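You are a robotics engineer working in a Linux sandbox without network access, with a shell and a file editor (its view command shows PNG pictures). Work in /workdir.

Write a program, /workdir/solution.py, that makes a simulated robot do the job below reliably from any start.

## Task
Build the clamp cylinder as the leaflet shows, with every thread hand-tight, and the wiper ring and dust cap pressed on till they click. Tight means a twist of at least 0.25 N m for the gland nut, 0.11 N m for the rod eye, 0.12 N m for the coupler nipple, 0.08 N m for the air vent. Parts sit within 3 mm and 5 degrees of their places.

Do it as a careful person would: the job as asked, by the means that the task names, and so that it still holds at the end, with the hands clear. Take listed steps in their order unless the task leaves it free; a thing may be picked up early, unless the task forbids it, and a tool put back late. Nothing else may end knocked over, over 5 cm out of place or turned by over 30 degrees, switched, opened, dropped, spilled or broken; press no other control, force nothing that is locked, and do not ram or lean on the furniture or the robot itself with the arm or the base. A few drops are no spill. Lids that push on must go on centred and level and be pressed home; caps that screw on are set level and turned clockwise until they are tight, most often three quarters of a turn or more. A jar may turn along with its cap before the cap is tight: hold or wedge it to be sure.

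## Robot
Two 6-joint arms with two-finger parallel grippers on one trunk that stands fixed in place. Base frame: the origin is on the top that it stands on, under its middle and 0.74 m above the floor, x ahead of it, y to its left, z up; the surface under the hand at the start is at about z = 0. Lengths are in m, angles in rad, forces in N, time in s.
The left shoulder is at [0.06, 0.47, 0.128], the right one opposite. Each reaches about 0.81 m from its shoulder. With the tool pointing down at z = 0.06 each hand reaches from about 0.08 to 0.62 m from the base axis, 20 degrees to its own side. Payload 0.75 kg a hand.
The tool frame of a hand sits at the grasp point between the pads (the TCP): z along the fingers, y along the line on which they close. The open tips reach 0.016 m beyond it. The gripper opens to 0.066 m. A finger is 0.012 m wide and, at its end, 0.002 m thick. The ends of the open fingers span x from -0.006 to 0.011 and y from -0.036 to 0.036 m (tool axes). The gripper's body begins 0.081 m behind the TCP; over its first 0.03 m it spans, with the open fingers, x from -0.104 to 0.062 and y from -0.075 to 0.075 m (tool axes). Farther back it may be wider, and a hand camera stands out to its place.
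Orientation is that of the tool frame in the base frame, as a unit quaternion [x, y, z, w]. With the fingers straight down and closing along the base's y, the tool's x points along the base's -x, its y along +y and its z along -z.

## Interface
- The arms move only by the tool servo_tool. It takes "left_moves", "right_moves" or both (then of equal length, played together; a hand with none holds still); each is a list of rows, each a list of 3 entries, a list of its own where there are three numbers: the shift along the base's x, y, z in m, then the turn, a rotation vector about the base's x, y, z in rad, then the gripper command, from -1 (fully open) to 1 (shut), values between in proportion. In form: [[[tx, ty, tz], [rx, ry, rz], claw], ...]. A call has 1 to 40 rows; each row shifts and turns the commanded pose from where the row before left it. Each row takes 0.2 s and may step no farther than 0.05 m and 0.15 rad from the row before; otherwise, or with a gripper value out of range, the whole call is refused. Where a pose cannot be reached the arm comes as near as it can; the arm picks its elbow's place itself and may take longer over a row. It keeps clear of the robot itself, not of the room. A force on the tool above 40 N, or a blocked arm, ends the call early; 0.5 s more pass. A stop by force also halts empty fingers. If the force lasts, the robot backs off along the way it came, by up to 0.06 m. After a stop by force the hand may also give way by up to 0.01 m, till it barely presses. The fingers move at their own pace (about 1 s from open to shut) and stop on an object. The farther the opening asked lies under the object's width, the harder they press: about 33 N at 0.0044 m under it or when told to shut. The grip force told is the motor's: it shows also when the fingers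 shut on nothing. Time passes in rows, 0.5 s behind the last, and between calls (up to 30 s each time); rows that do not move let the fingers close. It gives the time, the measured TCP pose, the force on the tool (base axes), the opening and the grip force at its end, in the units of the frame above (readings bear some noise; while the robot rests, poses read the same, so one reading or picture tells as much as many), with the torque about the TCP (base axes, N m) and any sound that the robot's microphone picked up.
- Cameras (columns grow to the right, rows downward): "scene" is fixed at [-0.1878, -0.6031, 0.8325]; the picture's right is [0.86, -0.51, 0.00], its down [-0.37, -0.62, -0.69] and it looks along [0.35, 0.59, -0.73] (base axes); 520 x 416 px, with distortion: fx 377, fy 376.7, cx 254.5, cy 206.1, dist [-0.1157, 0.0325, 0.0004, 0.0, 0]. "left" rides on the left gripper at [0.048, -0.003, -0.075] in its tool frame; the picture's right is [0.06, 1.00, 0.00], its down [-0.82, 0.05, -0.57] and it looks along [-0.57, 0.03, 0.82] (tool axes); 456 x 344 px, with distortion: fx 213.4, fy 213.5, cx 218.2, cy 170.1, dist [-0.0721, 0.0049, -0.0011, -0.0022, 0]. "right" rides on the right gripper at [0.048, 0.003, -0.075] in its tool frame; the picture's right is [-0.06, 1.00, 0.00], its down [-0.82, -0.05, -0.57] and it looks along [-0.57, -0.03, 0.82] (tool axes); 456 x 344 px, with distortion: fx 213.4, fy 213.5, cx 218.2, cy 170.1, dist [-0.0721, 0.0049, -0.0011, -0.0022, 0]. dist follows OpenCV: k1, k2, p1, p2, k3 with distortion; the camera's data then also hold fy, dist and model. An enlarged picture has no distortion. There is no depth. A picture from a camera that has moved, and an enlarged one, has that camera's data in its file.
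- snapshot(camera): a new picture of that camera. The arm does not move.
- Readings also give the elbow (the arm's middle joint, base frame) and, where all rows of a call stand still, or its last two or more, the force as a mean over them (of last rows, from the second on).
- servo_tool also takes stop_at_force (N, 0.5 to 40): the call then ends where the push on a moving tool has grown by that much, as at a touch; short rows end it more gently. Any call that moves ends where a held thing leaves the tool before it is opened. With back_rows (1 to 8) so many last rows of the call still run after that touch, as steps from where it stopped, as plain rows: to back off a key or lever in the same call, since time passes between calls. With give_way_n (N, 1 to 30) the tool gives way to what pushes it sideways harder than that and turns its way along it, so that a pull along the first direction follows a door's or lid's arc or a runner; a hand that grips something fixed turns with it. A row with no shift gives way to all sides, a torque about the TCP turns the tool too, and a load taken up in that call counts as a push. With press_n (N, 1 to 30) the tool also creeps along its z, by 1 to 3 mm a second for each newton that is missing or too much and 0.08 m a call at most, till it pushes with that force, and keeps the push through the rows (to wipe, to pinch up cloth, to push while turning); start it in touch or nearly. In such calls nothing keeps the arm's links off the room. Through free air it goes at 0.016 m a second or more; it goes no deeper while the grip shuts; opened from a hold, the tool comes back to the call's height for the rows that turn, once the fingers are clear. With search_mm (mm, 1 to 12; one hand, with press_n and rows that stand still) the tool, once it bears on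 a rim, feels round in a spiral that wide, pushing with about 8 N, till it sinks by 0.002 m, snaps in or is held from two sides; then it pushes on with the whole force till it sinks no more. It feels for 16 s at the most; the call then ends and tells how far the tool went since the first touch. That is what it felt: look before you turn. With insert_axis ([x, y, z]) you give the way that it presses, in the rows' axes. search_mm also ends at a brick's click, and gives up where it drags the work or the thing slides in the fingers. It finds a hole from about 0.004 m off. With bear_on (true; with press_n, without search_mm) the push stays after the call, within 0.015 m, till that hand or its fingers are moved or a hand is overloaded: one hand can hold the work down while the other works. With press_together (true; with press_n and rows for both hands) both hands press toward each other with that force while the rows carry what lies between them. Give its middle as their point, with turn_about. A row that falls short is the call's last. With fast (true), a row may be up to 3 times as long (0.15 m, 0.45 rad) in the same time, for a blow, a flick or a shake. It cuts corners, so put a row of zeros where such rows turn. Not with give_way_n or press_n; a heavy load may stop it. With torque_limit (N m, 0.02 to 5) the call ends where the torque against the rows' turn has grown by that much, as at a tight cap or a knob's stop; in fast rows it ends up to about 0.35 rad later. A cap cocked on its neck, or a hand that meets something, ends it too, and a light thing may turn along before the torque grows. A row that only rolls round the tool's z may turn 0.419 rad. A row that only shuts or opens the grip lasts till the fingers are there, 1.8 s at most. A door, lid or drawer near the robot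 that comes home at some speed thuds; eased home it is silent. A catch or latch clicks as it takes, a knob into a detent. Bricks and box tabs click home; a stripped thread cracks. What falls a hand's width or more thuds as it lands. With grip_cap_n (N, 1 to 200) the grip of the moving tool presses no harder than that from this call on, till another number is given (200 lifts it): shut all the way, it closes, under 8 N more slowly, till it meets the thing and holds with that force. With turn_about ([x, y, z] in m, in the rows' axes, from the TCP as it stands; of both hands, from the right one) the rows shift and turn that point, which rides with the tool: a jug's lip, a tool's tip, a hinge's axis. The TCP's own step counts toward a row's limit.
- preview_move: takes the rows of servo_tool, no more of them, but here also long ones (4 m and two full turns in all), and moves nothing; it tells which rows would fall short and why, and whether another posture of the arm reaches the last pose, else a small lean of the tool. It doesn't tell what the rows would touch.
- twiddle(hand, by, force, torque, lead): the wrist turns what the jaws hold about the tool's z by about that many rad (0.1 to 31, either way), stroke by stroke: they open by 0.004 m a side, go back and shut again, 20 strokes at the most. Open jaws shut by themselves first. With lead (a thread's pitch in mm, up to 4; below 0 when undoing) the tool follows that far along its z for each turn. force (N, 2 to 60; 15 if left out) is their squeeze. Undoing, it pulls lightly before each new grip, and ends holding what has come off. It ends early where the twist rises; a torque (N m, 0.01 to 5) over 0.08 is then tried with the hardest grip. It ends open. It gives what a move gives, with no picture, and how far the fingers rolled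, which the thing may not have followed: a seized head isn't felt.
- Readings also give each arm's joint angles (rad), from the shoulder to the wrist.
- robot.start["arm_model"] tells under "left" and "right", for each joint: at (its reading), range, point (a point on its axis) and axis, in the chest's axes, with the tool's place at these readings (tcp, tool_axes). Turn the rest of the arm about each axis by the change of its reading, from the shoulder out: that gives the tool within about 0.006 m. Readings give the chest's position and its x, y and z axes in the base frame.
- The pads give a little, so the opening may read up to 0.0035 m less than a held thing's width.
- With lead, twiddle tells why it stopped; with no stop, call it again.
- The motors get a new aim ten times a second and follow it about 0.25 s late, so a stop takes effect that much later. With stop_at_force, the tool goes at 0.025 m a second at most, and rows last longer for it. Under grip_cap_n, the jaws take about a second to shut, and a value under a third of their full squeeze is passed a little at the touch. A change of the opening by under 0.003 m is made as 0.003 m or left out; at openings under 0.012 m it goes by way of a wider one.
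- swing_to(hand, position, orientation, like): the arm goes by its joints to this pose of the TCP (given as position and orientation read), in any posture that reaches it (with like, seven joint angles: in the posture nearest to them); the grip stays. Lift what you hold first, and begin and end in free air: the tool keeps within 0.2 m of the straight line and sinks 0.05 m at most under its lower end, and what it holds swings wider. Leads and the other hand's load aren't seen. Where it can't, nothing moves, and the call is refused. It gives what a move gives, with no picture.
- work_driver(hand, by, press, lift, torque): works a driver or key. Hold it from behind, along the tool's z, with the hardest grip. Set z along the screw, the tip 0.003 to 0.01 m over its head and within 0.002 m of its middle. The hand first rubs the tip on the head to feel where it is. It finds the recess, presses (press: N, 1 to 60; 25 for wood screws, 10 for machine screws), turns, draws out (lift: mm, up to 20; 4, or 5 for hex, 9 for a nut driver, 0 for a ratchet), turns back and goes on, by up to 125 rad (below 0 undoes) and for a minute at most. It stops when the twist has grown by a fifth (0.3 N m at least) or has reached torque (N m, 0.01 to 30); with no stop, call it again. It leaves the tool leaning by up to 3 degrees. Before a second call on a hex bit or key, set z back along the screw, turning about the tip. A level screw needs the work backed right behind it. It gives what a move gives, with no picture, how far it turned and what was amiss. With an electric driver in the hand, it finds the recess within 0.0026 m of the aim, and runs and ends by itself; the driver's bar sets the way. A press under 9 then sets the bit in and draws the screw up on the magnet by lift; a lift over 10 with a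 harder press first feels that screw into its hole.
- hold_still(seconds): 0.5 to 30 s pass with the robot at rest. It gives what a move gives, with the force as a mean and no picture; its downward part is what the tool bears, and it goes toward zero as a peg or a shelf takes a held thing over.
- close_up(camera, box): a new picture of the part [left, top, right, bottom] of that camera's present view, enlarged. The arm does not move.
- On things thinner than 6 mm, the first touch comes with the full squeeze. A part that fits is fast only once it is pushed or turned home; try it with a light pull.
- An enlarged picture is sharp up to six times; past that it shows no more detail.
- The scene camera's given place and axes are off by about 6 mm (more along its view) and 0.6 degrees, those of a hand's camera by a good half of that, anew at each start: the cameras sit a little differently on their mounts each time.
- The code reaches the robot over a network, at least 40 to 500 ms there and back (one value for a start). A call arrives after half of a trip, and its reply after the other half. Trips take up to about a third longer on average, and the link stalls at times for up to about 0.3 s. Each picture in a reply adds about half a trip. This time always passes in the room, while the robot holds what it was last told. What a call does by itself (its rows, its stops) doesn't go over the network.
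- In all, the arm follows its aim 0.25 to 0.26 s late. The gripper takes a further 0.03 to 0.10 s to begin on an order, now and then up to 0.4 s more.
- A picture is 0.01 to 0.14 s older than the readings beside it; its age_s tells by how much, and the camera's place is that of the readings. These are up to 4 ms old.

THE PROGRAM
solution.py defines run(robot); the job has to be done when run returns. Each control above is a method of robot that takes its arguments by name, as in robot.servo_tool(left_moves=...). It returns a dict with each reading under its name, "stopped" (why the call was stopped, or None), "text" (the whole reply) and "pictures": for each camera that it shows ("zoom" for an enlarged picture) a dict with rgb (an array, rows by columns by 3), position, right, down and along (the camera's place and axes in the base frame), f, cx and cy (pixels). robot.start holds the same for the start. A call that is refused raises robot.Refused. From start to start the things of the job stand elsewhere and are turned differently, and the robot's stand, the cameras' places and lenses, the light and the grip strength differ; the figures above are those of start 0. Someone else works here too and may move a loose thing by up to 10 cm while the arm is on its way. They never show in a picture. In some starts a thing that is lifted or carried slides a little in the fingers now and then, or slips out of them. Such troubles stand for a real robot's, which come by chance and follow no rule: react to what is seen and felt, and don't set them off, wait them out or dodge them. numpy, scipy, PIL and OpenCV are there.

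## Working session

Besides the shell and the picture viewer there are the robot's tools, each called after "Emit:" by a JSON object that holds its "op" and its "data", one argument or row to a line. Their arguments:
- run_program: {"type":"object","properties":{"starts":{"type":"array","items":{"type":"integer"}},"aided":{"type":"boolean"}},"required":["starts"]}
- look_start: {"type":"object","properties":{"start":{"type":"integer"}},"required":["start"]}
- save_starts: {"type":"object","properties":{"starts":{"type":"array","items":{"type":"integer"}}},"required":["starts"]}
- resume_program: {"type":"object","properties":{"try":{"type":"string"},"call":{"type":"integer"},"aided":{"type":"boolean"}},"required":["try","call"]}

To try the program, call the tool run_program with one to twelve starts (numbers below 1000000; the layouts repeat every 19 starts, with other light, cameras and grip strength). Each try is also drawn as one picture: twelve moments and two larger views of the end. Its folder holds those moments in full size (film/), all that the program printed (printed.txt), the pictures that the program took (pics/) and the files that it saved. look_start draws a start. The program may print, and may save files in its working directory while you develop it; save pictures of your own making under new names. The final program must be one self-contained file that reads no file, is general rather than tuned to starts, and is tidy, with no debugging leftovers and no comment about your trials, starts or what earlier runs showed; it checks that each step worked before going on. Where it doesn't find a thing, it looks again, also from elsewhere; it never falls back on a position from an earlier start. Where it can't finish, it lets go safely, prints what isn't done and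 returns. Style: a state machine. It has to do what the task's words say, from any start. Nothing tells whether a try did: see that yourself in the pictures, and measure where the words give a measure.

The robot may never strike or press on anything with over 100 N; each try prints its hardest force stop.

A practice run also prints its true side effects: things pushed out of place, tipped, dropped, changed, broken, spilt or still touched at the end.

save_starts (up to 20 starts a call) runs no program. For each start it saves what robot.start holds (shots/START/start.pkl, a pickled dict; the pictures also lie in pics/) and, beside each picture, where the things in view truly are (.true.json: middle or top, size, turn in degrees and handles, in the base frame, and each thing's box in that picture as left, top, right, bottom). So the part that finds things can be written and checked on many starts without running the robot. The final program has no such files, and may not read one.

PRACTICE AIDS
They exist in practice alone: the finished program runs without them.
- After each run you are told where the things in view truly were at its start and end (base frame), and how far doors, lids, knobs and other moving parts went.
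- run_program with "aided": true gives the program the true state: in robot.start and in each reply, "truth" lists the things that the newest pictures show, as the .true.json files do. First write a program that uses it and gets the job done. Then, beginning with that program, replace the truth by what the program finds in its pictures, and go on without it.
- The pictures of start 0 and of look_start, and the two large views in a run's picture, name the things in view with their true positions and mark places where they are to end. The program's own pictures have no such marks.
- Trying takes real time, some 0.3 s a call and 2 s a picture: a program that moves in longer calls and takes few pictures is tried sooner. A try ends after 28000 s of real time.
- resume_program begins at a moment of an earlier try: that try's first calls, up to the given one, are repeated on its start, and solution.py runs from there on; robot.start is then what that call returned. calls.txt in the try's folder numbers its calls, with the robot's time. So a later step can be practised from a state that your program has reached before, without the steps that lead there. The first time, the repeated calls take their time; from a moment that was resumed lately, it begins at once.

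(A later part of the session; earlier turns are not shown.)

```bash
cd /workdir; cat src/70_plan.py; cat dev/rep6.py dev/drive.py dev/wrapper.py
```

```text
# ---------------------------------------------------------------- planning

YAWS = np.arange(24) * PI / 12
LEANS = (-0.6, -0.3, 0, 0.3)


def stands(pose):
    return pose[2, 2] > 0.9


class Grasp:
    """A way for an arm to take a part at some pose.

    The hand has a yaw and a lean, and leans back by turn before it sets the part down.
    It holds the part at its waist or middle, or off that along the part's axis.
    """

    def __init__(self, arm, part, pose, yaw, lean=0.0, turn=0.0, off=0.0):
        self.arm, self.part, self.pose = arm, part, pose
        self.yaw, self.lean, self.turn, self.off = yaw, lean, turn, off
        rotation = pointing(yaw, lean)
        sideways = abs(rotation[:, 1] @ pose[:3, 2]) < 0.5
        at_waist = stands(pose) or part.flats and sideways
        middle = carry(pose, Z * off + (Z * part.waist if at_waist and not off else part.centre))
        aside = 0.7 * MM if part.torque and stands(pose) else 2.5 * MM
        tool = frame(middle - rotation @ [aside, 0, TIP - part.depth], rotation)
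        self.tool = raised(tool, max(0, 1.5 * MM - carry(tool, FINGER_SKINS[0])[:, 2].min()))
        self.local = inverse(self.tool) @ pose
        top = carry(pose, part.points)[:, 2].max()
        self.rise = max(40 * MM, top + TIP + 8 * MM - self.tool[2, 3])
        self.width = 2 * np.abs(part.between_pads(self.local)).max()
        self.gap, self.ease = OPEN, -np.inf


def holding(local, yaw, lean, axis):
    """The hand's rotation, near some yaw and lean, that puts the held part's axis along axis."""
    rotation = pointing(yaw, lean)
    return aligning(rotation @ local[:3, 2], axis) @ rotation


class Planner:
    """Chooses arms, grasps and stopovers on the table."""

    def __init__(self, world):
        self.world = world
        self.failed = []        # poses of the hand at which something went wrong
        self.carried = []       # the parts that have been moved without being turned

    def obstacles(self, without):
        return self.world.bodies(without) + [WALLS]

    def ease(self, arm, tool, heights, gap, obstacles):
        """How easily the hand passes some heights above a pose: at best 1, and -inf if it can't."""
        postures = [arm.solve(raised(tool, height)) for height in heights]
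        if any(q is None for q in postures) or np.ptp(postures, axis=0).max() > 1:
            return -np.inf
        points, room = hand_skin(gap), 2 * carry(tool, PALM_SKIN)[:, 2].min()
        for q in postures:
            room = min(room, arm.room(q, points, obstacles))
            if room < 0:
                return -np.inf
        failures = sum(norm(difference(tool, old) * [9, 9, 9, 1, 1, 1]) < 0.5 for old in self.failed)
        return min(room / 0.008 - 0.5, 0.9 + room / 0.3) - max(map(arm.strain, postures)) - 0.5 * failures

    def grasp(self, arm, part, pose, leans=(0,), turn=0.0):
        """The easiest grasp of a part at some pose that is square to it."""
        if abs(pose[2, 2]) < 0.9:
            yaws = heading(-pose[:3, 2]) + np.arange(1 if turn else 4) * PI / 2
        elif part.flats:
            yaws = heading(pose[:3, 0]) + np.arange(part.flats) * 2 * PI / part.flats
        else:
            yaws = YAWS
        return self.easiest([Grasp(arm, part, pose, yaw, lean, turn) for yaw in yaws for lean in leans])

    def easiest(self, grasps, spares=(20 * MM, 10 * MM)):
        """The easiest of some grasps of a part, with the opening that it needs."""
        part = grasps[0].part
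        obstacles = self.obstacles([part])
        for grasp in grasps:
            if grasp.width > 60 * MM or grasp.arm.solve(grasp.tool) is None \
                    or clearance(carry(grasp.tool, PALM_SKIN), [(part.shape, grasp.pose)]) < 2 * MM:
                continue
            for spare in spares:
                gap = min(grasp.width + spare, OPEN)
                ease = self.ease(grasp.arm, grasp.tool, np.linspace(0, grasp.rise, 3), gap, obstacles)
                ease -= 30 * (20 * MM - spare)
                if ease > grasp.ease:
                    grasp.ease, grasp.gap = ease, gap
                if ease > 0.6:
                    break
            grasp.ease -= 0.4 * abs(grasp.lean) * (not grasp.turn) + 0.5 * abs(grasp.local[1, 2])
        return max(grasps, key=lambda grasp: grasp.ease)

    def turning(self, arm, part, pose):
        return self.grasp(arm, part, pose, [0.87], PI / 2)

    # mounting

    def assembly(self):
        base = self.world.base
        return [base] + [part for part in self.world.parts if part.parent is base]

    def over_port(self, part, local, yaw, height):
        """The tool's pose that holds a part upright, its foot at some height on its way."""
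        rotation = holding(local, yaw, 0, Z)
        foot = carry(self.world.base.pose, part.port + Z * height)
        return frame(foot - rotation @ local[:3, 3], rotation)

    def mounting(self, arm, part, local):
        """The ease and the yaw of the best way down; a thread starts where the hand can turn far."""
        obstacles, options = self.obstacles(self.assembly()), []
        heights = np.linspace(0, part.rims[0] + 10 * MM - part.entry, 3)
        for yaw in YAWS:
            tool = self.over_port(part, local, yaw, part.entry)
            ease = self.ease(arm, tool, heights, part.width, obstacles)
            if part.torque and ease > -np.inf:
                ease += 0.15 * (self.free_roll(arm, arm.solve(tool), 1) - 5)
            options.append((ease, yaw))
        return max(options)

    def seated(self, arm, part, turning=False):
        """The grasp of a part in its place that is nearest at hand, or that can turn it farthest.

        A hexagon is taken off its flats only where there is little room to turn.
        On a cocked ring, one finger comes over the high side.
        """
        obstacles, place, options = self.obstacles(self.assembly()), part.pose[:3, 3], []
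        place = place + Z * part.sinks * max(0, BARREL_TOP + MM + part.depth - part.waist - place[2])
        for step in range(0, 24, 12 if part.flats == 2 else 1):
            yaw = heading(part.pose[:3, 0]) + YAWS[step]
            grasp = Grasp(arm, part, frame(place, rot(Z * yaw)), yaw)
            q = arm.solve(grasp.tool)
            if q is not None and arm.room(q, hand_skin(part.width + 16 * MM), obstacles) > 0:
                merit = 0 if turning else -1.2 * abs(q[5] - arm.q[5])
                if part.tips:
                    merit += 30 * max(0, abs(grasp.tool[:3, 1] @ part.pose[:3, 2]) - 0.1)
                if turning or part.flats == 6:
                    merit += self.free_roll(arm, q, 1) * (0.6 if step * part.flats % 24 else 1)
                options.append((merit, yaw, grasp))
        if not options:
            raise Trouble(f"the {part} is out of reach in its place")
        return max(options)[2]

    def free_roll(self, arm, q, way):
        """How far the hand can turn from a posture, clockwise (1) or back (-1)."""
        obstacles, points, tool = self.obstacles(self.assembly()), hand_skin(OPEN), arm.tool_at(q)
        limit, angle = (2.8 if way > 0 else 2.95) - way * q[5], 0.1
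        while angle < limit + 0.05:
            spare = clearance(carry(tool @ spin(way * angle), points), obstacles, 0.06) - 5 * MM
            if spare < 0:
                break
            angle += max(0.05, spare / 0.125)
        return max(0, min(angle - 0.05, limit))

    # stopovers

    def free_cells(self, part, arms):
        """Places on the table with room around them that suit the arms, the best first."""
        cells = grid(np.arange(-0.01, 0.5, 0.015), np.arange(-0.5, 0.5, 0.015), [0.01])
        room = gaps(cells, self.obstacles([part])) - part.size[:2].max() / 2
        merit = np.minimum(room, 0.06) - 0.04 * norm(cells - part.middle, axis=1)
        merit -= 0.3 * np.maximum(0.13 - cells[:, 0], 0)        # the table's edge is behind
        for arm in arms:
            reach = norm((cells - arm.shoulder)[:, :2], axis=1)
            merit -= 0.2 * np.maximum(abs(reach - 0.34) - 0.07, 0) + (reach > 0.57)
        merit[room < 12 * MM] = -1
        while merit.max() > -0.5:
            cell = cells[merit.argmax()]
            merit[norm(cells - cell, axis=1) < 0.04] = -1
            yield cell

    def laying(self, grasp, local, cell, yaw):
        """The tool's pose that sets a part down at a cell."""
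        part, lean, was = grasp.part, grasp.lean - grasp.turn, angle_between(grasp.pose[:3, 2], Z)
        if grasp.turn:      # a squat part need not be quite upright
            tilt = PI / 2 if was > 2.7 else 0.15 * (part.size[2] < part.size[0])
            level = -rot(Z * yaw) @ X
        else:               # as it was, or at a better tilt near that
            tilt = min(abs(part.tilts), key=lambda tilt: max(abs(tilt - was), 0.24))
            level = unit(pointing(yaw, lean) @ local[:3, 2] * [1, 1, 0])
        tool = frame(rotation=holding(local, yaw, lean, np.cos(tilt) * Z + np.sin(tilt) * level))
        shift = cell - carry(tool @ local, part.centre)
        shift[2] = -carry(tool @ local, part.points)[:, 2].min()
        return frame(shift) @ tool

    def outlook(self, part, pose, fitters):
        """How near a part at some pose is to being mounted; each stopover costs 1."""
        if stands(pose):
            return max([-2] + [min(self.grasp(arm, part, pose).ease, ease) for arm, ease in fitters.items()])
        return max(self.turning(arm, part, pose).ease - (1 if arm in fitters else 1.3)
                   for arm in self.world.arms) - (pose[2, 2] < -0.9)

    def stopover(self, grasp, local, fitters):
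        """The merit, cell and hand's yaw of the best place to set a part down for another grasp."""
        arm, part = grasp.arm, grasp.part
        obstacles, best = self.obstacles([part]), (-np.inf, None, None)
        lists = [self.free_cells(part, {arm, other}) for other in self.world.arms
                 if other in fitters or other is arm]
        cells = (cell for pair in itertools.zip_longest(*lists) for cell in pair if cell is not None)
        for count, cell in enumerate(itertools.islice(cells, 16)):
            options = []
            for yaw in YAWS[::2]:
                tool = self.laying(grasp, local, cell, yaw)
                ease = self.ease(arm, tool, (0, 0.02, 0.05), grasp.width + 16 * MM, obstacles)
                if ease > -np.inf and clearance(carry(tool @ local, part.points), obstacles) > 10 * MM:
                    options.append((ease, yaw, tool @ local))
            options.sort(key=lambda option: -option[0])
            for ease, yaw, laid in options[:1] if options and stands(options[0][2]) else options:
                merit = 0.5 * ease + self.outlook(part, laid, fitters) - 0.02 * count
                if merit > best[0]:
                    best = merit, cell, yaw
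            if best[0] > 1.2 - 0.1 * count:
                break
        return best

    def fitters(self, part):
        """The arms that can mount a part, and how easily."""
        local = Grasp(None, part, np.eye(4), 0).local
        eases = {arm: self.mounting(arm, part, local)[0] for arm in self.world.arms}
        return {arm: ease for arm, ease in eases.items() if ease > max(eases.values()) - 0.5}

    def plan(self, part):
        """The next grasp for a part, if there is any, and whether it is the one that mounts it."""
        fitters, pose, options = self.fitters(part), part.pose, [(-np.inf, None, False)]
        if not fitters:
            raise Trouble(f"no arm can reach the place of the {part}")
        for arm in fitters if stands(pose) else []:
            grasp = self.grasp(arm, part, pose)
            options.append((1.5 * min(grasp.ease, fitters[arm]) + 1, grasp, True))
        for turn, arm in itertools.product([False] if stands(pose) else [True, False], self.world.arms):
            if max(option[0] for option in options) > 1.2 - (not turn and not stands(pose)):
                break
            grasp = self.turning(arm, part, pose) if turn else self.grasp(arm, part, pose, LEANS)
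            if grasp.ease > -np.inf:
                merit = self.stopover(grasp, grasp.local, fitters)[0] + grasp.ease - 1
                options.append((merit - (0 if turn else 0.5 * self.carried.count(part)), grasp, False))
        _, grasp, mounts = max(options, key=lambda option: option[0])
        return grasp or self.freeing(part), mounts

    def freeing(self, part):
        """A grasp for a cornered part: askew or by an end, or else of a loose part beside it."""
        pose, arms = part.pose, self.world.arms
        offs = np.array([0, -0.33, 0.33] if abs(pose[2, 2]) < 0.9 else [0]) * part.size[2]
        ways = grid(heading(pose[:3, 2]) + YAWS, (-0.6, -0.3, 0, 0.4, 0.8), [0], offs)
        grasp = self.easiest([Grasp(arm, part, pose, *way) for arm in arms for way in ways], [8 * MM])
        near = [other for other in self.world.parts if other.spot and other not in [part, *self.carried]
                and norm((other.middle - part.middle)[:2]) < 45 * MM + other.size.max()]
        for other in near if grasp.ease < -0.5 else []:
            options = [self.grasp(arm, other, other.pose, LEANS) for arm in arms]
            grasp = max([grasp] + options, key=lambda grasp: grasp.ease)
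        return grasp if grasp.ease > -np.inf else None
"""offline: replay the survey's pictures of an unlogged run: rep6.py RUN LOGGED_RUN_OF_SAME_START [last pic]"""
import sys,os,json;sys.path.insert(0,'/workdir/dev')
from drive import *
import harness
run,ref=sys.argv[1:3];last=int(sys.argv[3])
start=load('/workdir/runs/'+ref)[0][3]
pics=[]
for f in sorted(glob.glob(f'/workdir/runs/{run}/pics/*.json'),key=lambda f:int(os.path.basename(f).split('_')[0])):
    n,kind=os.path.basename(f)[:-5].split('_')
    if 0<int(n)<=last: pics.append((int(n),kind,dict(json.load(open(f)),rgb=cv2.imread(f[:-4]+'png')[:,:,::-1].copy())))
class R:
    class Refused(Exception): pass
    start=start;n=0
    def snapshot(s,camera): return {'pictures':{camera:s.cur}}
    def close_up(s,camera,box):
        L=s.cur;k=456/(box[2]-box[0]);want=np.array([(box[0]+box[2])/2,(box[1]+box[3])/2,box[2]-box[0]])
        def bx(p): k=p['f']/L['f'];return np.array([L['cx']+(228-p['cx'])/k,L['cy']+(172-p['cy'])/k,456/k])
        c=sorted(s.zooms,key=lambda z:norm(bx(z[2])-want))
        if c and norm(bx(c[0][2])-want)<20+.15*want[2]: s.n=c[0][0];return {'pictures':{'zoom':c[0][2]}}
        v=View(L,s.arm);im=cv2.resize(v.rgb[box[1]:box[3],box[0]:box[2]],(456,344),interpolation=cv2.INTER_CUBIC);s.n=-1
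        p={a:b for a,b in L.items() if a not in('dist','fy')};p.update(rgb=im,f=L['f']*k,cx=(L['cx']-box[0]+.5)*k-.5,cy=(L['cy']-box[1]+.5)*k-.5);return {'pictures':{'zoom':p}}
os.makedirs('/tmp/rep6',exist_ok=True);os.chdir('/tmp/rep6');harness._log=open('dbg.txt','w');spy(sol)
r=R();w=World(r);views=[]
n0=World.note
def note(w,t,f): print('   note',r.n,t,f'q{f.quality:.2f} e{f.score:.2f}',mm(carry(f.pose,t.centre)));n0(w,t,f)
World.note=note
for i,(n,kind,p) in enumerate(pics):
    if kind=='zoom': continue
    arm=r.arm=w.arms[kind=='right'];r.cur=p;r.n=n;r.zooms=list(itertools.takewhile(lambda z:z[1]=='zoom',pics[i+1:]))
    off=arm.offsets;arm.offsets=0*off;tool=camera_pose(p)@inverse(arm.given_mount);q=arm.solve(tool,-1);arm.offsets=off
    j=np.zeros(7);j[arm.JOINTS]=q*arm.signs;w.link.last.update({kind+'_joint angles':j,kind+'_position':tool[:3,3]})
    print(n,kind,q.round(2));views.append(w.inspect(arm));print('      offsets',mm(arm.offsets))
calibrate(w.arms,w.sightings,5);w.locate_leaflet(views)
for t in w.things: print(t,None if t.pose is None else mm(t.middle),round(t.trust,2))
print('leaflet',mm(w.leaflet[0][1][:3,3]),np.degrees(heading(w.leaflet[0][1][:3,0])))
w.link.robot=None;pickle.dump((w,views),open('/tmp/rep6/w.pkl','wb'))
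"""dev wrapper: logs, checkpoints"""
import sol,pickle,glob,traceback,time
from sol import *
from harness import *
import harness
STATES='survey choose pick set_down insert fasten press screw regrip let_go check recover stop align tamp stop_over put_back approach'.split()
class Halt(Exception): pass
CFG={'stop':None}
def instrument():
    spy(sol)
    F0=sol.Fit
    for nm in('measure_held','measure_mounted'):
        def mk(nm,m0):
            def m(w,arm,part,*a,**k):
                fits=[]
                class F(F0):
                    def __init__(s,view,shape,guess,spread,others=(),*a,**k): F0.__init__(s,view,shape,guess,spread,others,*a,**k);s.o=others;fits.append(s)
                sol.Fit=F;old=part.local
                try: r=m0(w,arm,part,*a,**k)
                finally: sol.Fit=F0
                n=w.link.robot.n
                log('  ',n,nm[8:].upper(),part,bool(r>.25),'e',sorted([round(float(f.score),2) for f in fits])[::-1][:4],'n',[f.count for f in fits][:2],mm(part.local[:3,3]),'axis',mm(part.local[:3,2]),'change',mm(difference(part.local,old)),'of',len(fits))
                if fits: shot(fits[-1].view,[part.body],f"{n:04d} {nm[8:]} {part}",fits[-1].o)
                return r
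            return m
        setattr(sol.World,nm,mk(nm,getattr(sol.World,nm)))
    for nm in STATES:
        if not hasattr(sol.Job,nm): continue
        def mk(nm,m0):
            def m(job):
                w=job.world;p=job.todo[0] if job.todo and nm=="choose" else job.part
                log(f"== {nm} {p} call {w.link.robot.n} t{w.link.last['time']:.0f}",'' if p is None or p.pose is None else f'{mm(p.pose[:3,3])} tilt {np.degrees(angle_between(p.pose[:3,2],Z)):.1f}')
                if nm in('choose','approach','fasten','stop_over') or CFG.get('all'):
                    r=w.link.robot;w.link.robot=None;pickle.dump((r.n,job,nm),open(f"ck_{r.n:04d}_{nm}_{p.name.split()[-1] if p else ''}.pkl",'wb'));w.link.robot=r
                if CFG['stop'] and CFG['stop'](job,nm): raise Halt
                t=time.process_time()
                try: r=m0(job)
                except Trouble as e: log('!! TROUBLE',nm,e);raise
                if nm=='choose' and job.grasp and job.todo: g=job.grasp;log(f'   plan {g.arm.side} yaw {g.yaw:.2f} lean {g.lean} turn {g.turn:.1f} ease {g.ease:.2f} gap {mm(g.gap)} mounts {job.mounts} cpu {time.process_time()-t:.1f}')
                return r
            m.__name__=nm
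            return m
        setattr(sol.Job,nm,mk(nm,getattr(sol.Job,nm)))
    s0=sol.Arm.settle
    def st(a,G,*x,**k):
        n=a.link.robot.n;m=difference(a.tool,G);r=s0(a,G,*x,**k);log('     settled',r,mm(m),'->',mm(difference(a.tool,G)),'in',a.link.robot.n-n);return r
    sol.Arm.settle=st
    l0=sol.Job.lower
    def lo(j,h,*a,**k):
        r=l0(j,h,*a,**k);b=j.world.base;log('     lower to',mm(h),r,mm((inverse(b.pose)@j.part.pose)[:3,3]-j.part.port));return r
    sol.Job.lower=lo
def undo_test():
    t0=sol.Job.tighten;done=set()
    def t(j,options):
        r=t0(j,options);a=j.arm
        if r and j.part.name not in done:
            done.add(j.part.name);q0=a.q[5];T=[]
            while a.q[5]>q0-.16 and len(T)<30:
                a.roll(-.0125,.1,**options);T.append(f'{a.twist:.2f}@{(a.q[5]-q0)*1e3:.0f}')
            log('UNDO',j.part,' '.join(T));a.roll(.08,.05,**options);r=t0(j,options)
        return r
    sol.Job.tighten=t
def job_for(robot,ck=None):
    if ck is None: return Job(Logged(robot)),None
    run,n=ck.split('/')
    n,job,nm=pickle.load(open(sorted(glob.glob(f'/workdir/runs/{run}*/ck_{int(n):04d}*.pkl'))[0],'rb'))
    w=job.world;w.link.robot=Logged(robot);w.link.robot.n=n;w.link.last.update(robot.start)
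    for p,new in zip(w.things,[Thing('cylinder body','grey'),Thing('fitting holder','wood')]+parts_in_order()):
        p.__dict__.update({k:v for k,v in new.__dict__.items() if k not in('spot','parent','local','last_seen','trust')})
    for k,v in dict(levels=[],efforts=0,gap=0.).items(): job.__dict__.setdefault(k,v)
    for t in w.things: t.shape=SHAPES[t.name]
    upgrade(job)
    return job,getattr(job,nm)
def drive(robot,ck=None,stop=None,then=None,pre=None):
    instrument();CFG['stop']=stop
    job,state=job_for(robot,ck)
    if pre: state=pre(job) or state
    if state: job.state=state
    try: job.run()
    except Halt:
        CFG['stop']=None
        if then: then(job)
    return job
def fumble(robot,p=.5,only=None,most=3,skip=True):
    """stress test: let go of the load part-way through carries"""
    rng=np.random.default_rng(int(abs(robot.start['left_position'][0]*1e4+robot.start['right_ft_force'][0]*77+robot.start['pictures']['left']['f']*1e3)))
    g0=sol.World.go;f0=sol.Arm.follow;S={'w':None,'n':{}}
    def go(w,arm,goal):
        S['w']=w
        try: return g0(w,arm,goal)
        finally: S['w']=None
    def follow(arm,path,**o):
        w=S['w'];part=w and w.load(arm)
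        if part and len(path)>6 and S['n'].get(part.name,0)<most and (only is None or part.name in only) and rng.random()<p*len(path)/20:
            S['n'][part.name]=S['n'].get(part.name,0)+1
            k=int(rng.integers(0,min(len(path)-3,34)));c0=arm.link.call;wide=float(np.clip(1-2*(arm.gap+12*MM)/OPEN,-1,1))
            def call(control,**a):
                for row in a[arm.side+'_moves'][k:]: row[2]=wide
                return c0(control,**a)
            at=carry(arm.tool_at(path[k])@part.local,part.centre)
            log('FUMBLE',part,'row',k,'of',len(path),mm(at),'rel',mm(carry(inverse(w.base.pose),at)))
            arm.link.call=call
            try: f0(arm,path[:k+4],**o)
            finally: del arm.link.call
            arm.set_gap(0);S['job'].efforts=0;return 'fumbled'
        return f0(arm,path,**o)
    sol.World.go=go;sol.Arm.follow=follow
    c0=sol.Job.choose;s0=sol.Job.stop
    def choose(job): S['job']=job;return c0(job)
    def stop(job):
        r=s0(job)
        if skip and job.todo:
            p=job.todo.pop(0);log('SKIPPED',p);print('SKIPPED',p);job.efforts=0
            if p.pose is None: p.put_at(frame([0,0,-1]))
            if p.name in('piston rod','gland nut'): job.todo.clear()
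            if p.name=='coupler nipple': job.todo.pop(0)
            return job.choose
    sol.Job.choose=choose;sol.Job.stop=stop
def upgrade(job):
    w=job.world
    if isinstance(w.leaflet,np.ndarray): w.leaflet=[(SHAPES['leaflet'],w.leaflet)]
    if 'part' not in job.__dict__ and job.todo: job.part=job.todo[0]
    job.planner.__dict__.setdefault('carried',[])
    if job.grasp: job.grasp.__dict__.setdefault('off',0.)
def fumble_low(robot):
    """stress test: let go of the load while it is being lowered past the first rim"""
    rng=np.random.default_rng(int(abs(robot.start['left_position'][0]*1e4+robot.start['pictures']['left']['f']*1e3)))
    fumble(robot,0);S={'job':None,'at':{}};i0=sol.Job.insert;l0=sol.Arm.line
    def insert(job):
        S['job']=job
        try: return i0(job)
        finally: S['job']=None
    def line(arm,*a,**k):
        r=l0(arm,*a,**k);j=S['job']
        if j and not r:
            p=j.part;at=S['at'].setdefault(p.name,p.rims[0]+6*MM-rng.random()*min(40*MM,p.rims[0]-p.entry+4*MM))
            if j.height<at:
                S['at'][p.name]=-1;told=rng.random()<.7
                arm.set_gap(min(arm.gap+8*MM,OPEN));arm.lift(min(max(0,p.size[2]-p.waist+p.depth+2*MM),8*MM));arm.set_gap(0)
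                log('FUMBLE',p,'row 0 rel',mm([j.height,arm.gap]),told);return 'fumbled' if told else None
        return r
    sol.Job.insert=insert;sol.Arm.line=line

sol.Spot.times_seen=2
import sys; sys.path.insert(0,'/workdir/dev')
from drive import *
def run(robot): drive(robot)
```

```bash
cd /workdir; cat src/50_view.py src/55_calib.py; ls dev | tr '\n' ' '
```

```text
# ---------------------------------------------------------------- pictures

# Colours as log(red / green) and log(blue / green), less those of the table.
TINTS = {"grey": (-0.38, 0.11), "green": (-0.7, -0.25), "blue": (-0.55, 0.6), "red": (0.5, 0.03),
         "brass": (-0.1, -0.42), "wood": (-0.19, -0.16)}


class View:
    """One picture of a hand camera, free of distortion."""

    def __init__(self, picture, arm):
        rgb = np.asarray(picture["rgb"])
        self.f, self.middle = picture["f"], np.array([picture["cx"], picture["cy"]])
        self.size = np.array(rgb.shape[1::-1])
        if "dist" in picture:
            lens = np.array([[self.f, 0, self.middle[0]], [0, picture["fy"], self.middle[1]], Z])
            ideal = np.array([[self.f, 0, self.middle[0]], [0, self.f, self.middle[1]], Z])
            rgb = cv2.undistort(rgb, lens, np.array(picture["dist"], float), None, ideal)
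        self.rgb = rgb
        self.tones = cv2.GaussianBlur(np.sqrt(rgb.astype(np.float32) / 255), (0, 0), 0.8)
        self.arm, self.q, self.gap = arm, arm.q_of(picture), arm.gap
        self.slopes, self.tints = {}, {}
        logs = np.log(cv2.GaussianBlur(rgb.astype(np.float32), (0, 0), 0.8) + 4)
        colour = logs[..., ::2] - logs[..., 1:2]
        reddish = (abs(colour - [0.5, -0.17]) < 0.24).all(-1) & (rgb[..., 0] > 70)
        if "dist" in picture and reddish.mean() > 0.08:
            arm.table_colour = np.median(colour[reddish], axis=0)
        self.colour = (colour - arm.table_colour).astype(np.float32)

    @property
    def tool(self):
        return self.arm.tool_at(self.q)

    @property
    def pose(self):
        return self.tool @ self.arm.mount

    def fingers(self):
        tool = self.tool
        return [(shape, tool @ pose) for shape, pose in fingers(self.gap)]

    def project(self, points):
        seen = carry(inverse(self.pose), points)
        return seen[..., :2] / np.maximum(seen[..., 2:], 2 * MM) * self.f + self.middle

    def rays(self, pixels):
        slopes = (np.asarray(pixels, float) - self.middle) / self.f
        return np.concatenate([slopes, np.ones_like(slopes[..., :1])], -1) @ self.pose[:3, :3].T

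    def on_level(self, pixels, height):
        """Where the rays through some pixels meet a level plane."""
        rays, eye = self.rays(pixels), self.pose[:3, 3]
        return eye + rays * (height - eye[2]) / np.minimum(rays[..., 2:], -1e-3)

    def pixel_size(self, point):
        return carry(inverse(self.pose), point)[2] / self.f

    def contains(self, pixels, margin=4):
        return ((pixels > margin) & (pixels < self.size - 1 - margin)).all(-1)

    def tint(self, name):
        """How strongly each pixel shows a tint, from 0 to 1."""
        if name not in self.tints:
            if name == "table":
                strength = np.clip(2 - norm(self.colour, axis=-1) / 0.1, 0, 1)
            else:
                pure = np.array(TINTS[name])
                along = self.colour @ pure / (pure @ pure)
                aside = abs(self.colour @ [-pure[1], pure[0]]) / (pure @ pure)
                strength = np.clip((along - 0.3) / 0.45, 0, 1) \
                    * np.clip((0.65 - aside / np.maximum(along, 0.3)) / 0.25, 0, 1)
            self.tints[name] = strength.astype(np.float32)
        return self.tints[name]

    def cover(self, bodies):
        """The mask of the pixels that the bodies cover."""
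        mask = np.zeros(self.size[::-1], np.uint8)
        to_camera = inverse(self.pose)
        for shape, pose in bodies:
            for solid in shape:
                points = carry(pose, solid.points)
                points = points[carry(to_camera, points)[:, 2] > 5 * MM]
                if len(points) > 2 and not solid.cut:
                    corners = self.project(points).clip(-2e4, 2e4).round().astype(np.int32)
                    cv2.fillConvexPoly(mask, cv2.convexHull(corners), 1)
        return mask

    def outline(self, shape, pose, others=()):
        """The visible edge points of a body, with their pixels and normals."""
        eye = self.pose[:3, 3]
        spacing = max(1.2 * MM, 6 * self.pixel_size(pose[:3, 3]))
        edges = [solid.edges(carry(inverse(pose), eye), spacing) for solid in shape]
        points, directions = map(np.vstack, zip(*edges))
        points, directions = carry(pose, points), directions @ pose[:3, :3].T
        pixels = self.project(points)
        tangents = self.project(points + directions * 0.1 * MM) - pixels
        shown = self.contains(pixels)
        shown[shown] = ~hidden(points[shown], eye, [(shape, pose), *self.fingers(), *others])
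        return points[shown], pixels[shown], unit(tangents[shown] @ [[0, 1], [-1, 0]])

    def find_edges(self, pixels, normals, reach):
        """The offset of the best edge along each normal, and its weight."""
        half = int(np.ceil(2 * reach)) + 3
        offsets = np.arange(-half, half + 1) * 0.5
        profiles = 0
        for aside in (-1.5, 0, 1.5):
            probes = ((pixels + aside * normals @ [[0, 1], [-1, 0]])[:, None]
                      + normals[:, None] * offsets[:, None]).astype(np.float32)
            profiles = profiles + cv2.remap(self.tones, probes, None, cv2.INTER_LINEAR,
                                            borderMode=cv2.BORDER_REPLICATE) / 3
        slope = norm(profiles[:, 2:] - profiles[:, :-2], axis=2)
        before, here, after = slope[:, :-2], slope[:, 1:-1], slope[:, 2:]
        offsets = offsets[2:-2]
        merit = ((here >= after) & (here > before)) * np.minimum(here, 0.06) \
            * np.exp(-0.5 * (offsets / (0.6 * reach)) ** 2)
        best = np.arange(len(pixels)), merit.argmax(1)
        bow = np.minimum(before[best] - 2 * here[best] + after[best], -1e-9)
        weights = np.clip((here[best] - 0.008) / 0.03, 0, 1) * (merit[best] > 0)
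        shifts = np.clip(0.25 * (before[best] - after[best]) / bow, -0.5, 0.5)
        return offsets[best[1]] + shifts, weights

    def agreement(self, pixels, normals, shifts, blur):
        """For each shift, how well the picture's edges run along an outline (up to 1)."""
        if blur not in self.slopes:
            tones = cv2.GaussianBlur(self.tones, (0, 0), blur) if blur else self.tones
            dx, dy = (cv2.Sobel(tones, cv2.CV_32F, *d) * np.hypot(1, blur) / 8 for d in ((1, 0), (0, 1)))
            self.slopes[blur] = np.dstack([(dx * dx).sum(2), (dx * dy).sum(2), (dy * dy).sum(2)])
        probes = (shifts[:, None] + pixels).astype(np.float32)
        xx, xy, yy = np.moveaxis(cv2.remap(self.slopes[blur], probes, None, cv2.INTER_LINEAR), -1, 0)
        u, v = normals.T
        across = np.maximum(xx * u * u + 2 * xy * u * v + yy * v * v, 0)
        energy = xx + yy + 1e-9
        return ((2 * (across / energy) ** 2 - 0.75) / 1.25 * energy / (energy + 0.012 ** 2)).mean(1)

    def filling(self, tint, body, others, shifts):
        """For each shift, how well a tint fills a body's silhouette and ends there (up to 1)."""
        inside, blocked = self.cover([body]), self.cover([*self.fingers(), *others])
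        width = max(2.5, 0.14 * np.sqrt(inside.sum()))
        around = cv2.distanceTransform(1 - inside, cv2.DIST_L2, 3)
        means = []
        for mask in (inside > 0, (around > 1) & (around < 1 + width)):
            pixels = np.argwhere(mask & (blocked == 0))[:, ::-1]
            if len(pixels) < 10:
                return np.zeros(len(shifts))
            pixels = pixels[np.linspace(0, len(pixels) - 1, 199).astype(int)]
            probes = (shifts[:, None] + pixels).astype(np.float32)
            means.append(cv2.remap(self.tint(tint), probes, None, cv2.INTER_NEAREST).mean(1))
        return means[0] - means[1]


class Fit:
    """A body's pose, drawn onto the edges in a view.

    The spread tells how far the pose may be from the first guess: shifts along
    and turns about the given axes.
    """

    def __init__(self, view, shape, guess, spread, others=(), axes=np.eye(3), reach=2 * MM):
        self.view, self.pose, self.score, self.count = view, guess, 0.0, 0
        scale = max(min(view.pixel_size(carry(guess, solid.centre)) for solid in shape), 0.02 * MM)
        prior = np.kron(np.eye(2), axes.T) / np.array(spread)[:, None]
        fine = max(1.5, 0.4 * MM / scale)
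        for reach in np.geomspace(max(reach / scale, 2 * fine), fine, 5):
            points, pixels, normals = view.outline(shape, self.pose, others)
            if len(points) < 12:
                self.score = 0.0
                return
            offsets, weights = view.find_edges(pixels, normals, reach)
            jacobian = self.jacobian(points, normals)
            step, drift = np.zeros(6), prior @ difference(self.pose, guess)
            for _ in range(4):
                misses = jacobian @ step - offsets
                trust = weights / (1 + (4 * misses / reach) ** 2) / (0.8 * reach) ** 2
                self.hessian = jacobian.T @ (jacobian * trust[:, None])
                self.gradient = jacobian.T @ (trust * misses)
                change = np.linalg.solve(self.hessian + prior.T @ prior,
                                         -self.gradient - prior.T @ (drift + prior @ step))
                step += change
            self.gradient += self.hessian @ change
            self.pose = nudged(self.pose, step)
        _, self.pixels, normals = view.outline(shape, self.pose, others)
        self.count = len(self.pixels)
        if self.count:
            self.score = view.agreement(self.pixels, normals, np.zeros((1, 2)), 0)[0]

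    def tinged(self, tint):
        """The share of the outline that runs by a tint."""
        u, v = self.pixels.astype(int).T
        return grown(self.view.tint(tint) > 0.5, 3)[v, u].mean()

    def jacobian(self, points, normals):
        """How a nudge of the pose moves the edge points along their normals."""
        camera = self.view.pose
        seen = carry(inverse(camera), points)
        pulls = np.c_[normals, -(normals * seen[:, :2]).sum(1) / seen[:, 2]]
        pulls = pulls * self.view.f / seen[:, 2:] @ camera[:3, :3].T
        return np.c_[pulls, np.cross(points - self.pose[:3, 3], pulls)]
# ---------------------------------------------------------------- calibration

class Spot:
    """Where a thing stands or lies on the table, for as long as it stays there."""

    def __init__(self, pose):
        self.pose, self.times_seen = pose, 0


class Sighting:
    """A fit of a thing at a spot, boiled down to a weighted measure of its pose."""

    def __init__(self, fit, spot):
        view = fit.view
        self.arm, self.q, self.camera = view.arm, view.q, view.pose
        self.spot, self.pose = spot, fit.pose
        ray = fit.pose[:3, 3] - self.camera[:3, 3]
        sway = np.vstack([np.cross(np.eye(3), ray).T, np.eye(3)]) * 0.002
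        doubt = sway @ sway.T + np.diag([0.3 * MM] * 3 + [0.01] * 3) ** 2
        doubt[:3, :3] += np.outer(ray, ray) * (0.004 + 0.02 / np.sqrt(fit.count)) ** 2
        soften = np.linalg.inv(np.eye(6) + fit.hessian @ doubt)
        values, vectors = np.linalg.eigh(soften @ fit.hessian)
        keep = values > 4
        self.root = vectors.T[keep] * np.sqrt(values[keep, None])
        self.bias = vectors.T[keep] @ soften @ fit.gradient / np.sqrt(values[keep])

    def linearised(self):
        """Its weighted miss, and how that changes with joints, mount and spot."""
        tool, points, axes = self.arm.chain(self.q + self.arm.offsets)
        camera, place = tool @ self.arm.mount, self.spot.pose[:3, 3]
        points = np.vstack([points, np.tile(camera[:3, 3], (3, 1))])
        axes = np.vstack([axes, tool[:3, :3].T])
        turning = -np.c_[np.cross(axes, place - points), axes].T
        shifting = -np.vstack([tool[:3, :3], np.zeros((3, 3))])
        change = np.c_[turning[:, :6], shifting, turning[:, 6:], np.eye(6)[:, [0, 1, 5]]]
        then = self.camera @ inverse(camera)
        miss = self.root @ difference(then @ self.spot.pose, self.pose) + self.bias
        return miss, self.root @ np.kron(np.eye(2), then[:3, :3]) @ change


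def calibrate(arms, sightings, rounds=3):
    """Adjusts joint offsets, camera mounts and spots to all the sightings."""
    spots = list(dict.fromkeys(sighting.spot for sighting in sightings))
    prior = np.repeat([0.03, 3 * MM, 0.005], [6, 3, 3]) ** -2.0
    first = 12 * len(arms)
    for _ in range(rounds if sightings else 0):
        state = np.concatenate([np.r_[arm.offsets, difference(arm.mount, arm.given_mount)]
                                for arm in arms] + [np.zeros(3 * len(spots))])
        hessian = np.diag(np.r_[np.tile(prior, len(arms)), np.tile([1, 1, 10], len(spots))])
        gradient = hessian @ state
        rows = [sighting.linearised() for sighting in sightings]
        usual = max(8, 3 * np.median([miss @ miss for miss, _ in rows]))
        for sighting, (miss, change) in zip(sightings, rows):
            which = np.r_[12 * arms.index(sighting.arm) + np.arange(12),
                          first + 3 * spots.index(sighting.spot) + np.arange(3)]
            weight = 1 / (1 + miss @ miss / usual)
            hessian[np.ix_(which, which)] += weight * change.T @ change
            gradient[which] += weight * change.T @ miss
        step = np.linalg.solve(hessian, -gradient)
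        for arm, part in zip(arms, step[:first].reshape(-1, 12)):
            arm.offsets, arm.mount = arm.offsets + part[:6], nudged(arm.mount, part[6:])
        for spot, (x, y, yaw) in zip(spots, step[first:].reshape(-1, 3)):
            spot.pose = nudged(spot.pose, np.array([x, y, 0, 0, 0, yaw]))
__pycache__ collect.py drive.py ed.py exp.py fake.py final_055.py final_068.py final_073.py final_076.py fitdata.py fsum.py harness.py kin.py lab.py plan_survey.py r33.sh rep.py rep2.py rep3.py rep4.py rep5.py rep6.py replay.py shapefit.py shapes.py sol.py src_before_C summ.py t1.py t10.py t11.py t12.py t13.py t2.py t20.py t21.py t22.py t23.py t24.py t25.py t26.py t27.py t28.py t3.py t30.py t31.py t32.py t33.py t34.py t35.py t36.py t37.py t38.py t39.py t4.py t40.py t5.py t50.py t51.py t52.py t53.py t54.py t55.py t56.py t57.py t57b.py t58.py t6.py t7.py t8.py t9.py vis.py wrapper.py wrapper_fumble.py wrapper_fumble_low.py xlib.py 
```

```bash
cd /workdir; for d in runs/*; do if [ -f $d/dbg.txt ] && grep -q FUMBLE $d/dbg.txt; then echo $d $(grep -c "^FUMBLE" $d/dbg.txt) $(grep SKIPPED $d/dbg.txt | tr '\n' ' ') "notwhere:" $(grep -c "not where it was" $d/dbg.txt); fi; done; cat dev/fsum.py; cat dev/harness.py; ls runs | grep -c .; ls -d runs/*start2 runs/*start21 runs/*start40 runs/*start2016 runs/*start3004 2>/dev/null
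```

```text
runs/052_start74 13 notwhere: 0
runs/052_start75 2 notwhere: 0
runs/052_start79 3 notwhere: 1
runs/052_start85 4 notwhere: 0
runs/052_start86 1 notwhere: 0
runs/052_start89 1 notwhere: 0
runs/053_start90 18 notwhere: 0
runs/053_start91 17 notwhere: 2
runs/053_start92 7 SKIPPED piston rod notwhere: 0
runs/053_start93 16 notwhere: 0
runs/053_start94 15 notwhere: 2
runs/053_start95 16 SKIPPED rod eye notwhere: 1
runs/066_start1 2 notwhere: 0
runs/066_start12 2 notwhere: 0
runs/066_start16 1 notwhere: 0
runs/066_start3 2 notwhere: 0
runs/066_start5 2 notwhere: 0
runs/067_start11 9 SKIPPED dust cap SKIPPED return spring notwhere: 0
runs/067_start14 6 notwhere: 0
runs/067_start18 6 SKIPPED gland nut notwhere: 1
runs/067_start2 8 notwhere: 2
runs/067_start7 11 SKIPPED dust cap notwhere: 0
runs/069_start2012 11 notwhere: 0
runs/069_start2017 4 SKIPPED piston rod notwhere: 14
runs/069_start2018 11 SKIPPED rod seal SKIPPED wiper ring notwhere: 1
runs/069_start2020 11 notwhere: 0
runs/070_start2017 11 notwhere: 0
runs/070_start2018 9 SKIPPED rod seal SKIPPED gland nut notwhere: 0
runs/070_start3001 11 SKIPPED rod seal notwhere: 3
runs/070_start3002 11 notwhere: 1
runs/070_start3003 11 notwhere: 0
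runs/070_start3004 11 notwhere: 0
runs/072_start3001 11 notwhere: 1
runs/072_start3005 11 notwhere: 2
runs/072_start3006 11 notwhere: 0
runs/072_start3007 11 notwhere: 0
runs/072_start3008 11 notwhere: 1
runs/072_start3009 11 notwhere: 0
runs/072_start3010 11 notwhere: 0
runs/072_start3011 11 notwhere: 0
import sys,glob,re
for d in sorted(glob.glob(f'/workdir/runs/{sys.argv[1]}*')):
    L=open(d+'/dbg.txt').read().split('\n');print(d[14:])
    for i,l in enumerate(L):
        if l.startswith('FUMBLE'):
            nm=l[7:l.index(' row')];nx=[m for m in L[i:] if m.startswith('== pick '+nm)]
            tr=[m for m in L[i+1:] if m.startswith('!! TROUBLE') and nm in m]
            print('  ',nm,'rel',re.sub(r'\.\d| +(?= )','',l.split('rel')[1]),'-> picks',[m.split('tilt ')[1] for m in nx],'troubles',len(tr),'SKIPPED' if 'SKIPPED '+nm in L else '')
"""dev only: logs calls and pictures"""
import pickle,numpy as np,cv2,time
np.set_printoptions(precision=4,suppress=True,linewidth=200)
class Logged:
    def __init__(s,robot):
        s._r=robot;s.start=robot.start;s.Refused=robot.Refused;s.f=open('log.pkl','wb');s.n=0;s.put('start',{},robot.start)
    def put(s,name,a,r):
        r=dict(r)
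        if r.get('pictures'):
            r['pictures']={k:dict(p,rgb=cv2.imencode('.png',np.asarray(p['rgb']))[1]) for k,p in r['pictures'].items()}
        pickle.dump((s.n,name,a,r),s.f);s.f.flush()
    def __getattr__(s,name):
        def f(**a):
            r=getattr(s._r,name)(**a);s.n+=1;s.put(name,a,r);return r
        return f
def load(d):
    f=open(d+'/log.pkl','rb');out=[]
    while 1:
        try: e=pickle.load(f)
        except EOFError: return out
        for p in (e[3].get('pictures') or {}).values(): p['rgb']=cv2.imdecode(p['rgb'],1)
        out.append(e)
def spy_match(sol):
    m0=sol.match
    def m(view,thing,guesses,*a):
        f=m0(view,thing,guesses,*a)
        if view.f>220: print('   zoom',view.arm.link.robot.n,thing.name,'-' if f is None else f'q{f.quality:.2f} e{f.score:.2f} n{f.count} {sol.carry(f.pose,thing.centre).round(3)}')
        return f
    sol.match=m
def save(w,name,extra=None):
    r=w.link.robot;w.link.robot=None;pickle.dump((r.n,w,extra),open(f'ck_{name}_{r.n}.pkl','wb'));w.link.robot=r
def restore(robot,path):
    import glob
    n,w,extra=pickle.load(open(glob.glob('/workdir/runs/'+path+'*.pkl')[0],'rb'));w.link.robot=Logged(robot);w.link.robot.n=n;w.link.last.update(robot.start);return w
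_log=None
def log(*a):
    global _log
    if _log is None: _log=open('dbg.txt','a')
    print(*a,file=_log,flush=True)
def _nm(sh):
    import sol
    for k,v in sol.SHAPES.items():
        if len(v)==len(sh) and all(abs(a.centre-b.centre).max()<2e-3 and abs(a.radius-b.radius)<2e-3 for a,b in zip(v,sh)): return k
def mm(x): return (np.asarray(x)*1e3).round(1)
def shot(view,bodies,name,others=(),sc=1):
    with open('fits.pkl','ab') as f: pickle.dump(dict(name=name,jpg=cv2.imencode('.jpg',view.rgb,[1,97])[1],f=view.f,middle=view.middle,tool=view.tool,cam=view.pose,gap=view.gap,table=view.arm.table_colour,pose=bodies[0][1],others=[(_nm(sh),P) for sh,P in others]),f)
    im=cv2.resize(view.rgb[:,:,::-1].copy(),None,fx=sc,fy=sc)
    for sh,P in bodies:
        for u in view.outline(sh,P,others)[1]: cv2.circle(im,tuple(np.round(((u+.5)*sc-.5)*16).astype(int)),16,(0,255,0),-1,cv2.LINE_AA,4)
    cv2.putText(im,name,(4,14),0,.5,(255,255,0),1);cv2.imwrite(f'v_{name.replace(" ","_")}.png',im)
def spy(sol,draw=True):
    m0=sol.match
    def m(view,thing,guesses,reach,spread,others,*a,**k):
        guesses=list(guesses);f=m0(view,thing,guesses,reach,spread,others,*a,**k)
        if view.f>220:
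            n=view.arm.link.robot.n
            log('   zoom',n,thing.name,'-' if f is None else f'q{f.quality:.2f} e{f.score:.2f} n{f.count} {mm(sol.carry(f.pose,thing.centre))}',mm(sol.difference(f.pose,guesses[0])) if f and len(guesses)==1 else '')
            if draw and len(guesses)==1: shot(view,[(thing.shape,f.pose if f else guesses[0])],f'{n:04d} {thing.name}',others)
        return f
    sol.match=m
    c0=sol.Link.call
    def c(s,control,**a):
        r=c0(s,control,**a)
        if control not in('snapshot','close_up'):
            side=a.get('hand') or ('left' if 'left_moves' in a else 'right')
            log('  ',s.robot.n,f"t{r['time']:.0f}",control[:5],side[0],len(a.get(side+'_moves',[])),{k:v for k,v in a.items() if 'moves' not in k and k!='hand'} or '',mm(r[side+'_position']),'F',' '.join(f'{x:.0f}' for x in r[side+'_ft_force']),'Tz',r[side+'_ft_torque'][2],'roll',r[side+'_joint angles'][6],'gap',round(r[side+'_finger_gap']*1e3,1),round(r[side+'_grip_force']),r['stopped'] or '',' '.join(l for l in r['text'].split('\n') if not l.startswith(('time','left','right','chest','pictures','stopped','stops')) or 'out of reach' in l)[:300],{k:v for k,v in r.items() if not k.startswith(('left','right','chest','stopped')) and k not in('time','text','pictures','truth','stops so far','heard')} or '')
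        return r
    sol.Link.call=c
224
runs/008_start2
runs/014_start2
runs/044_start21
runs/045_start2
runs/046_start2
runs/047_start2
runs/048_start2
runs/049_start40
runs/067_start2
runs/068_start2016
runs/070_start3004
```

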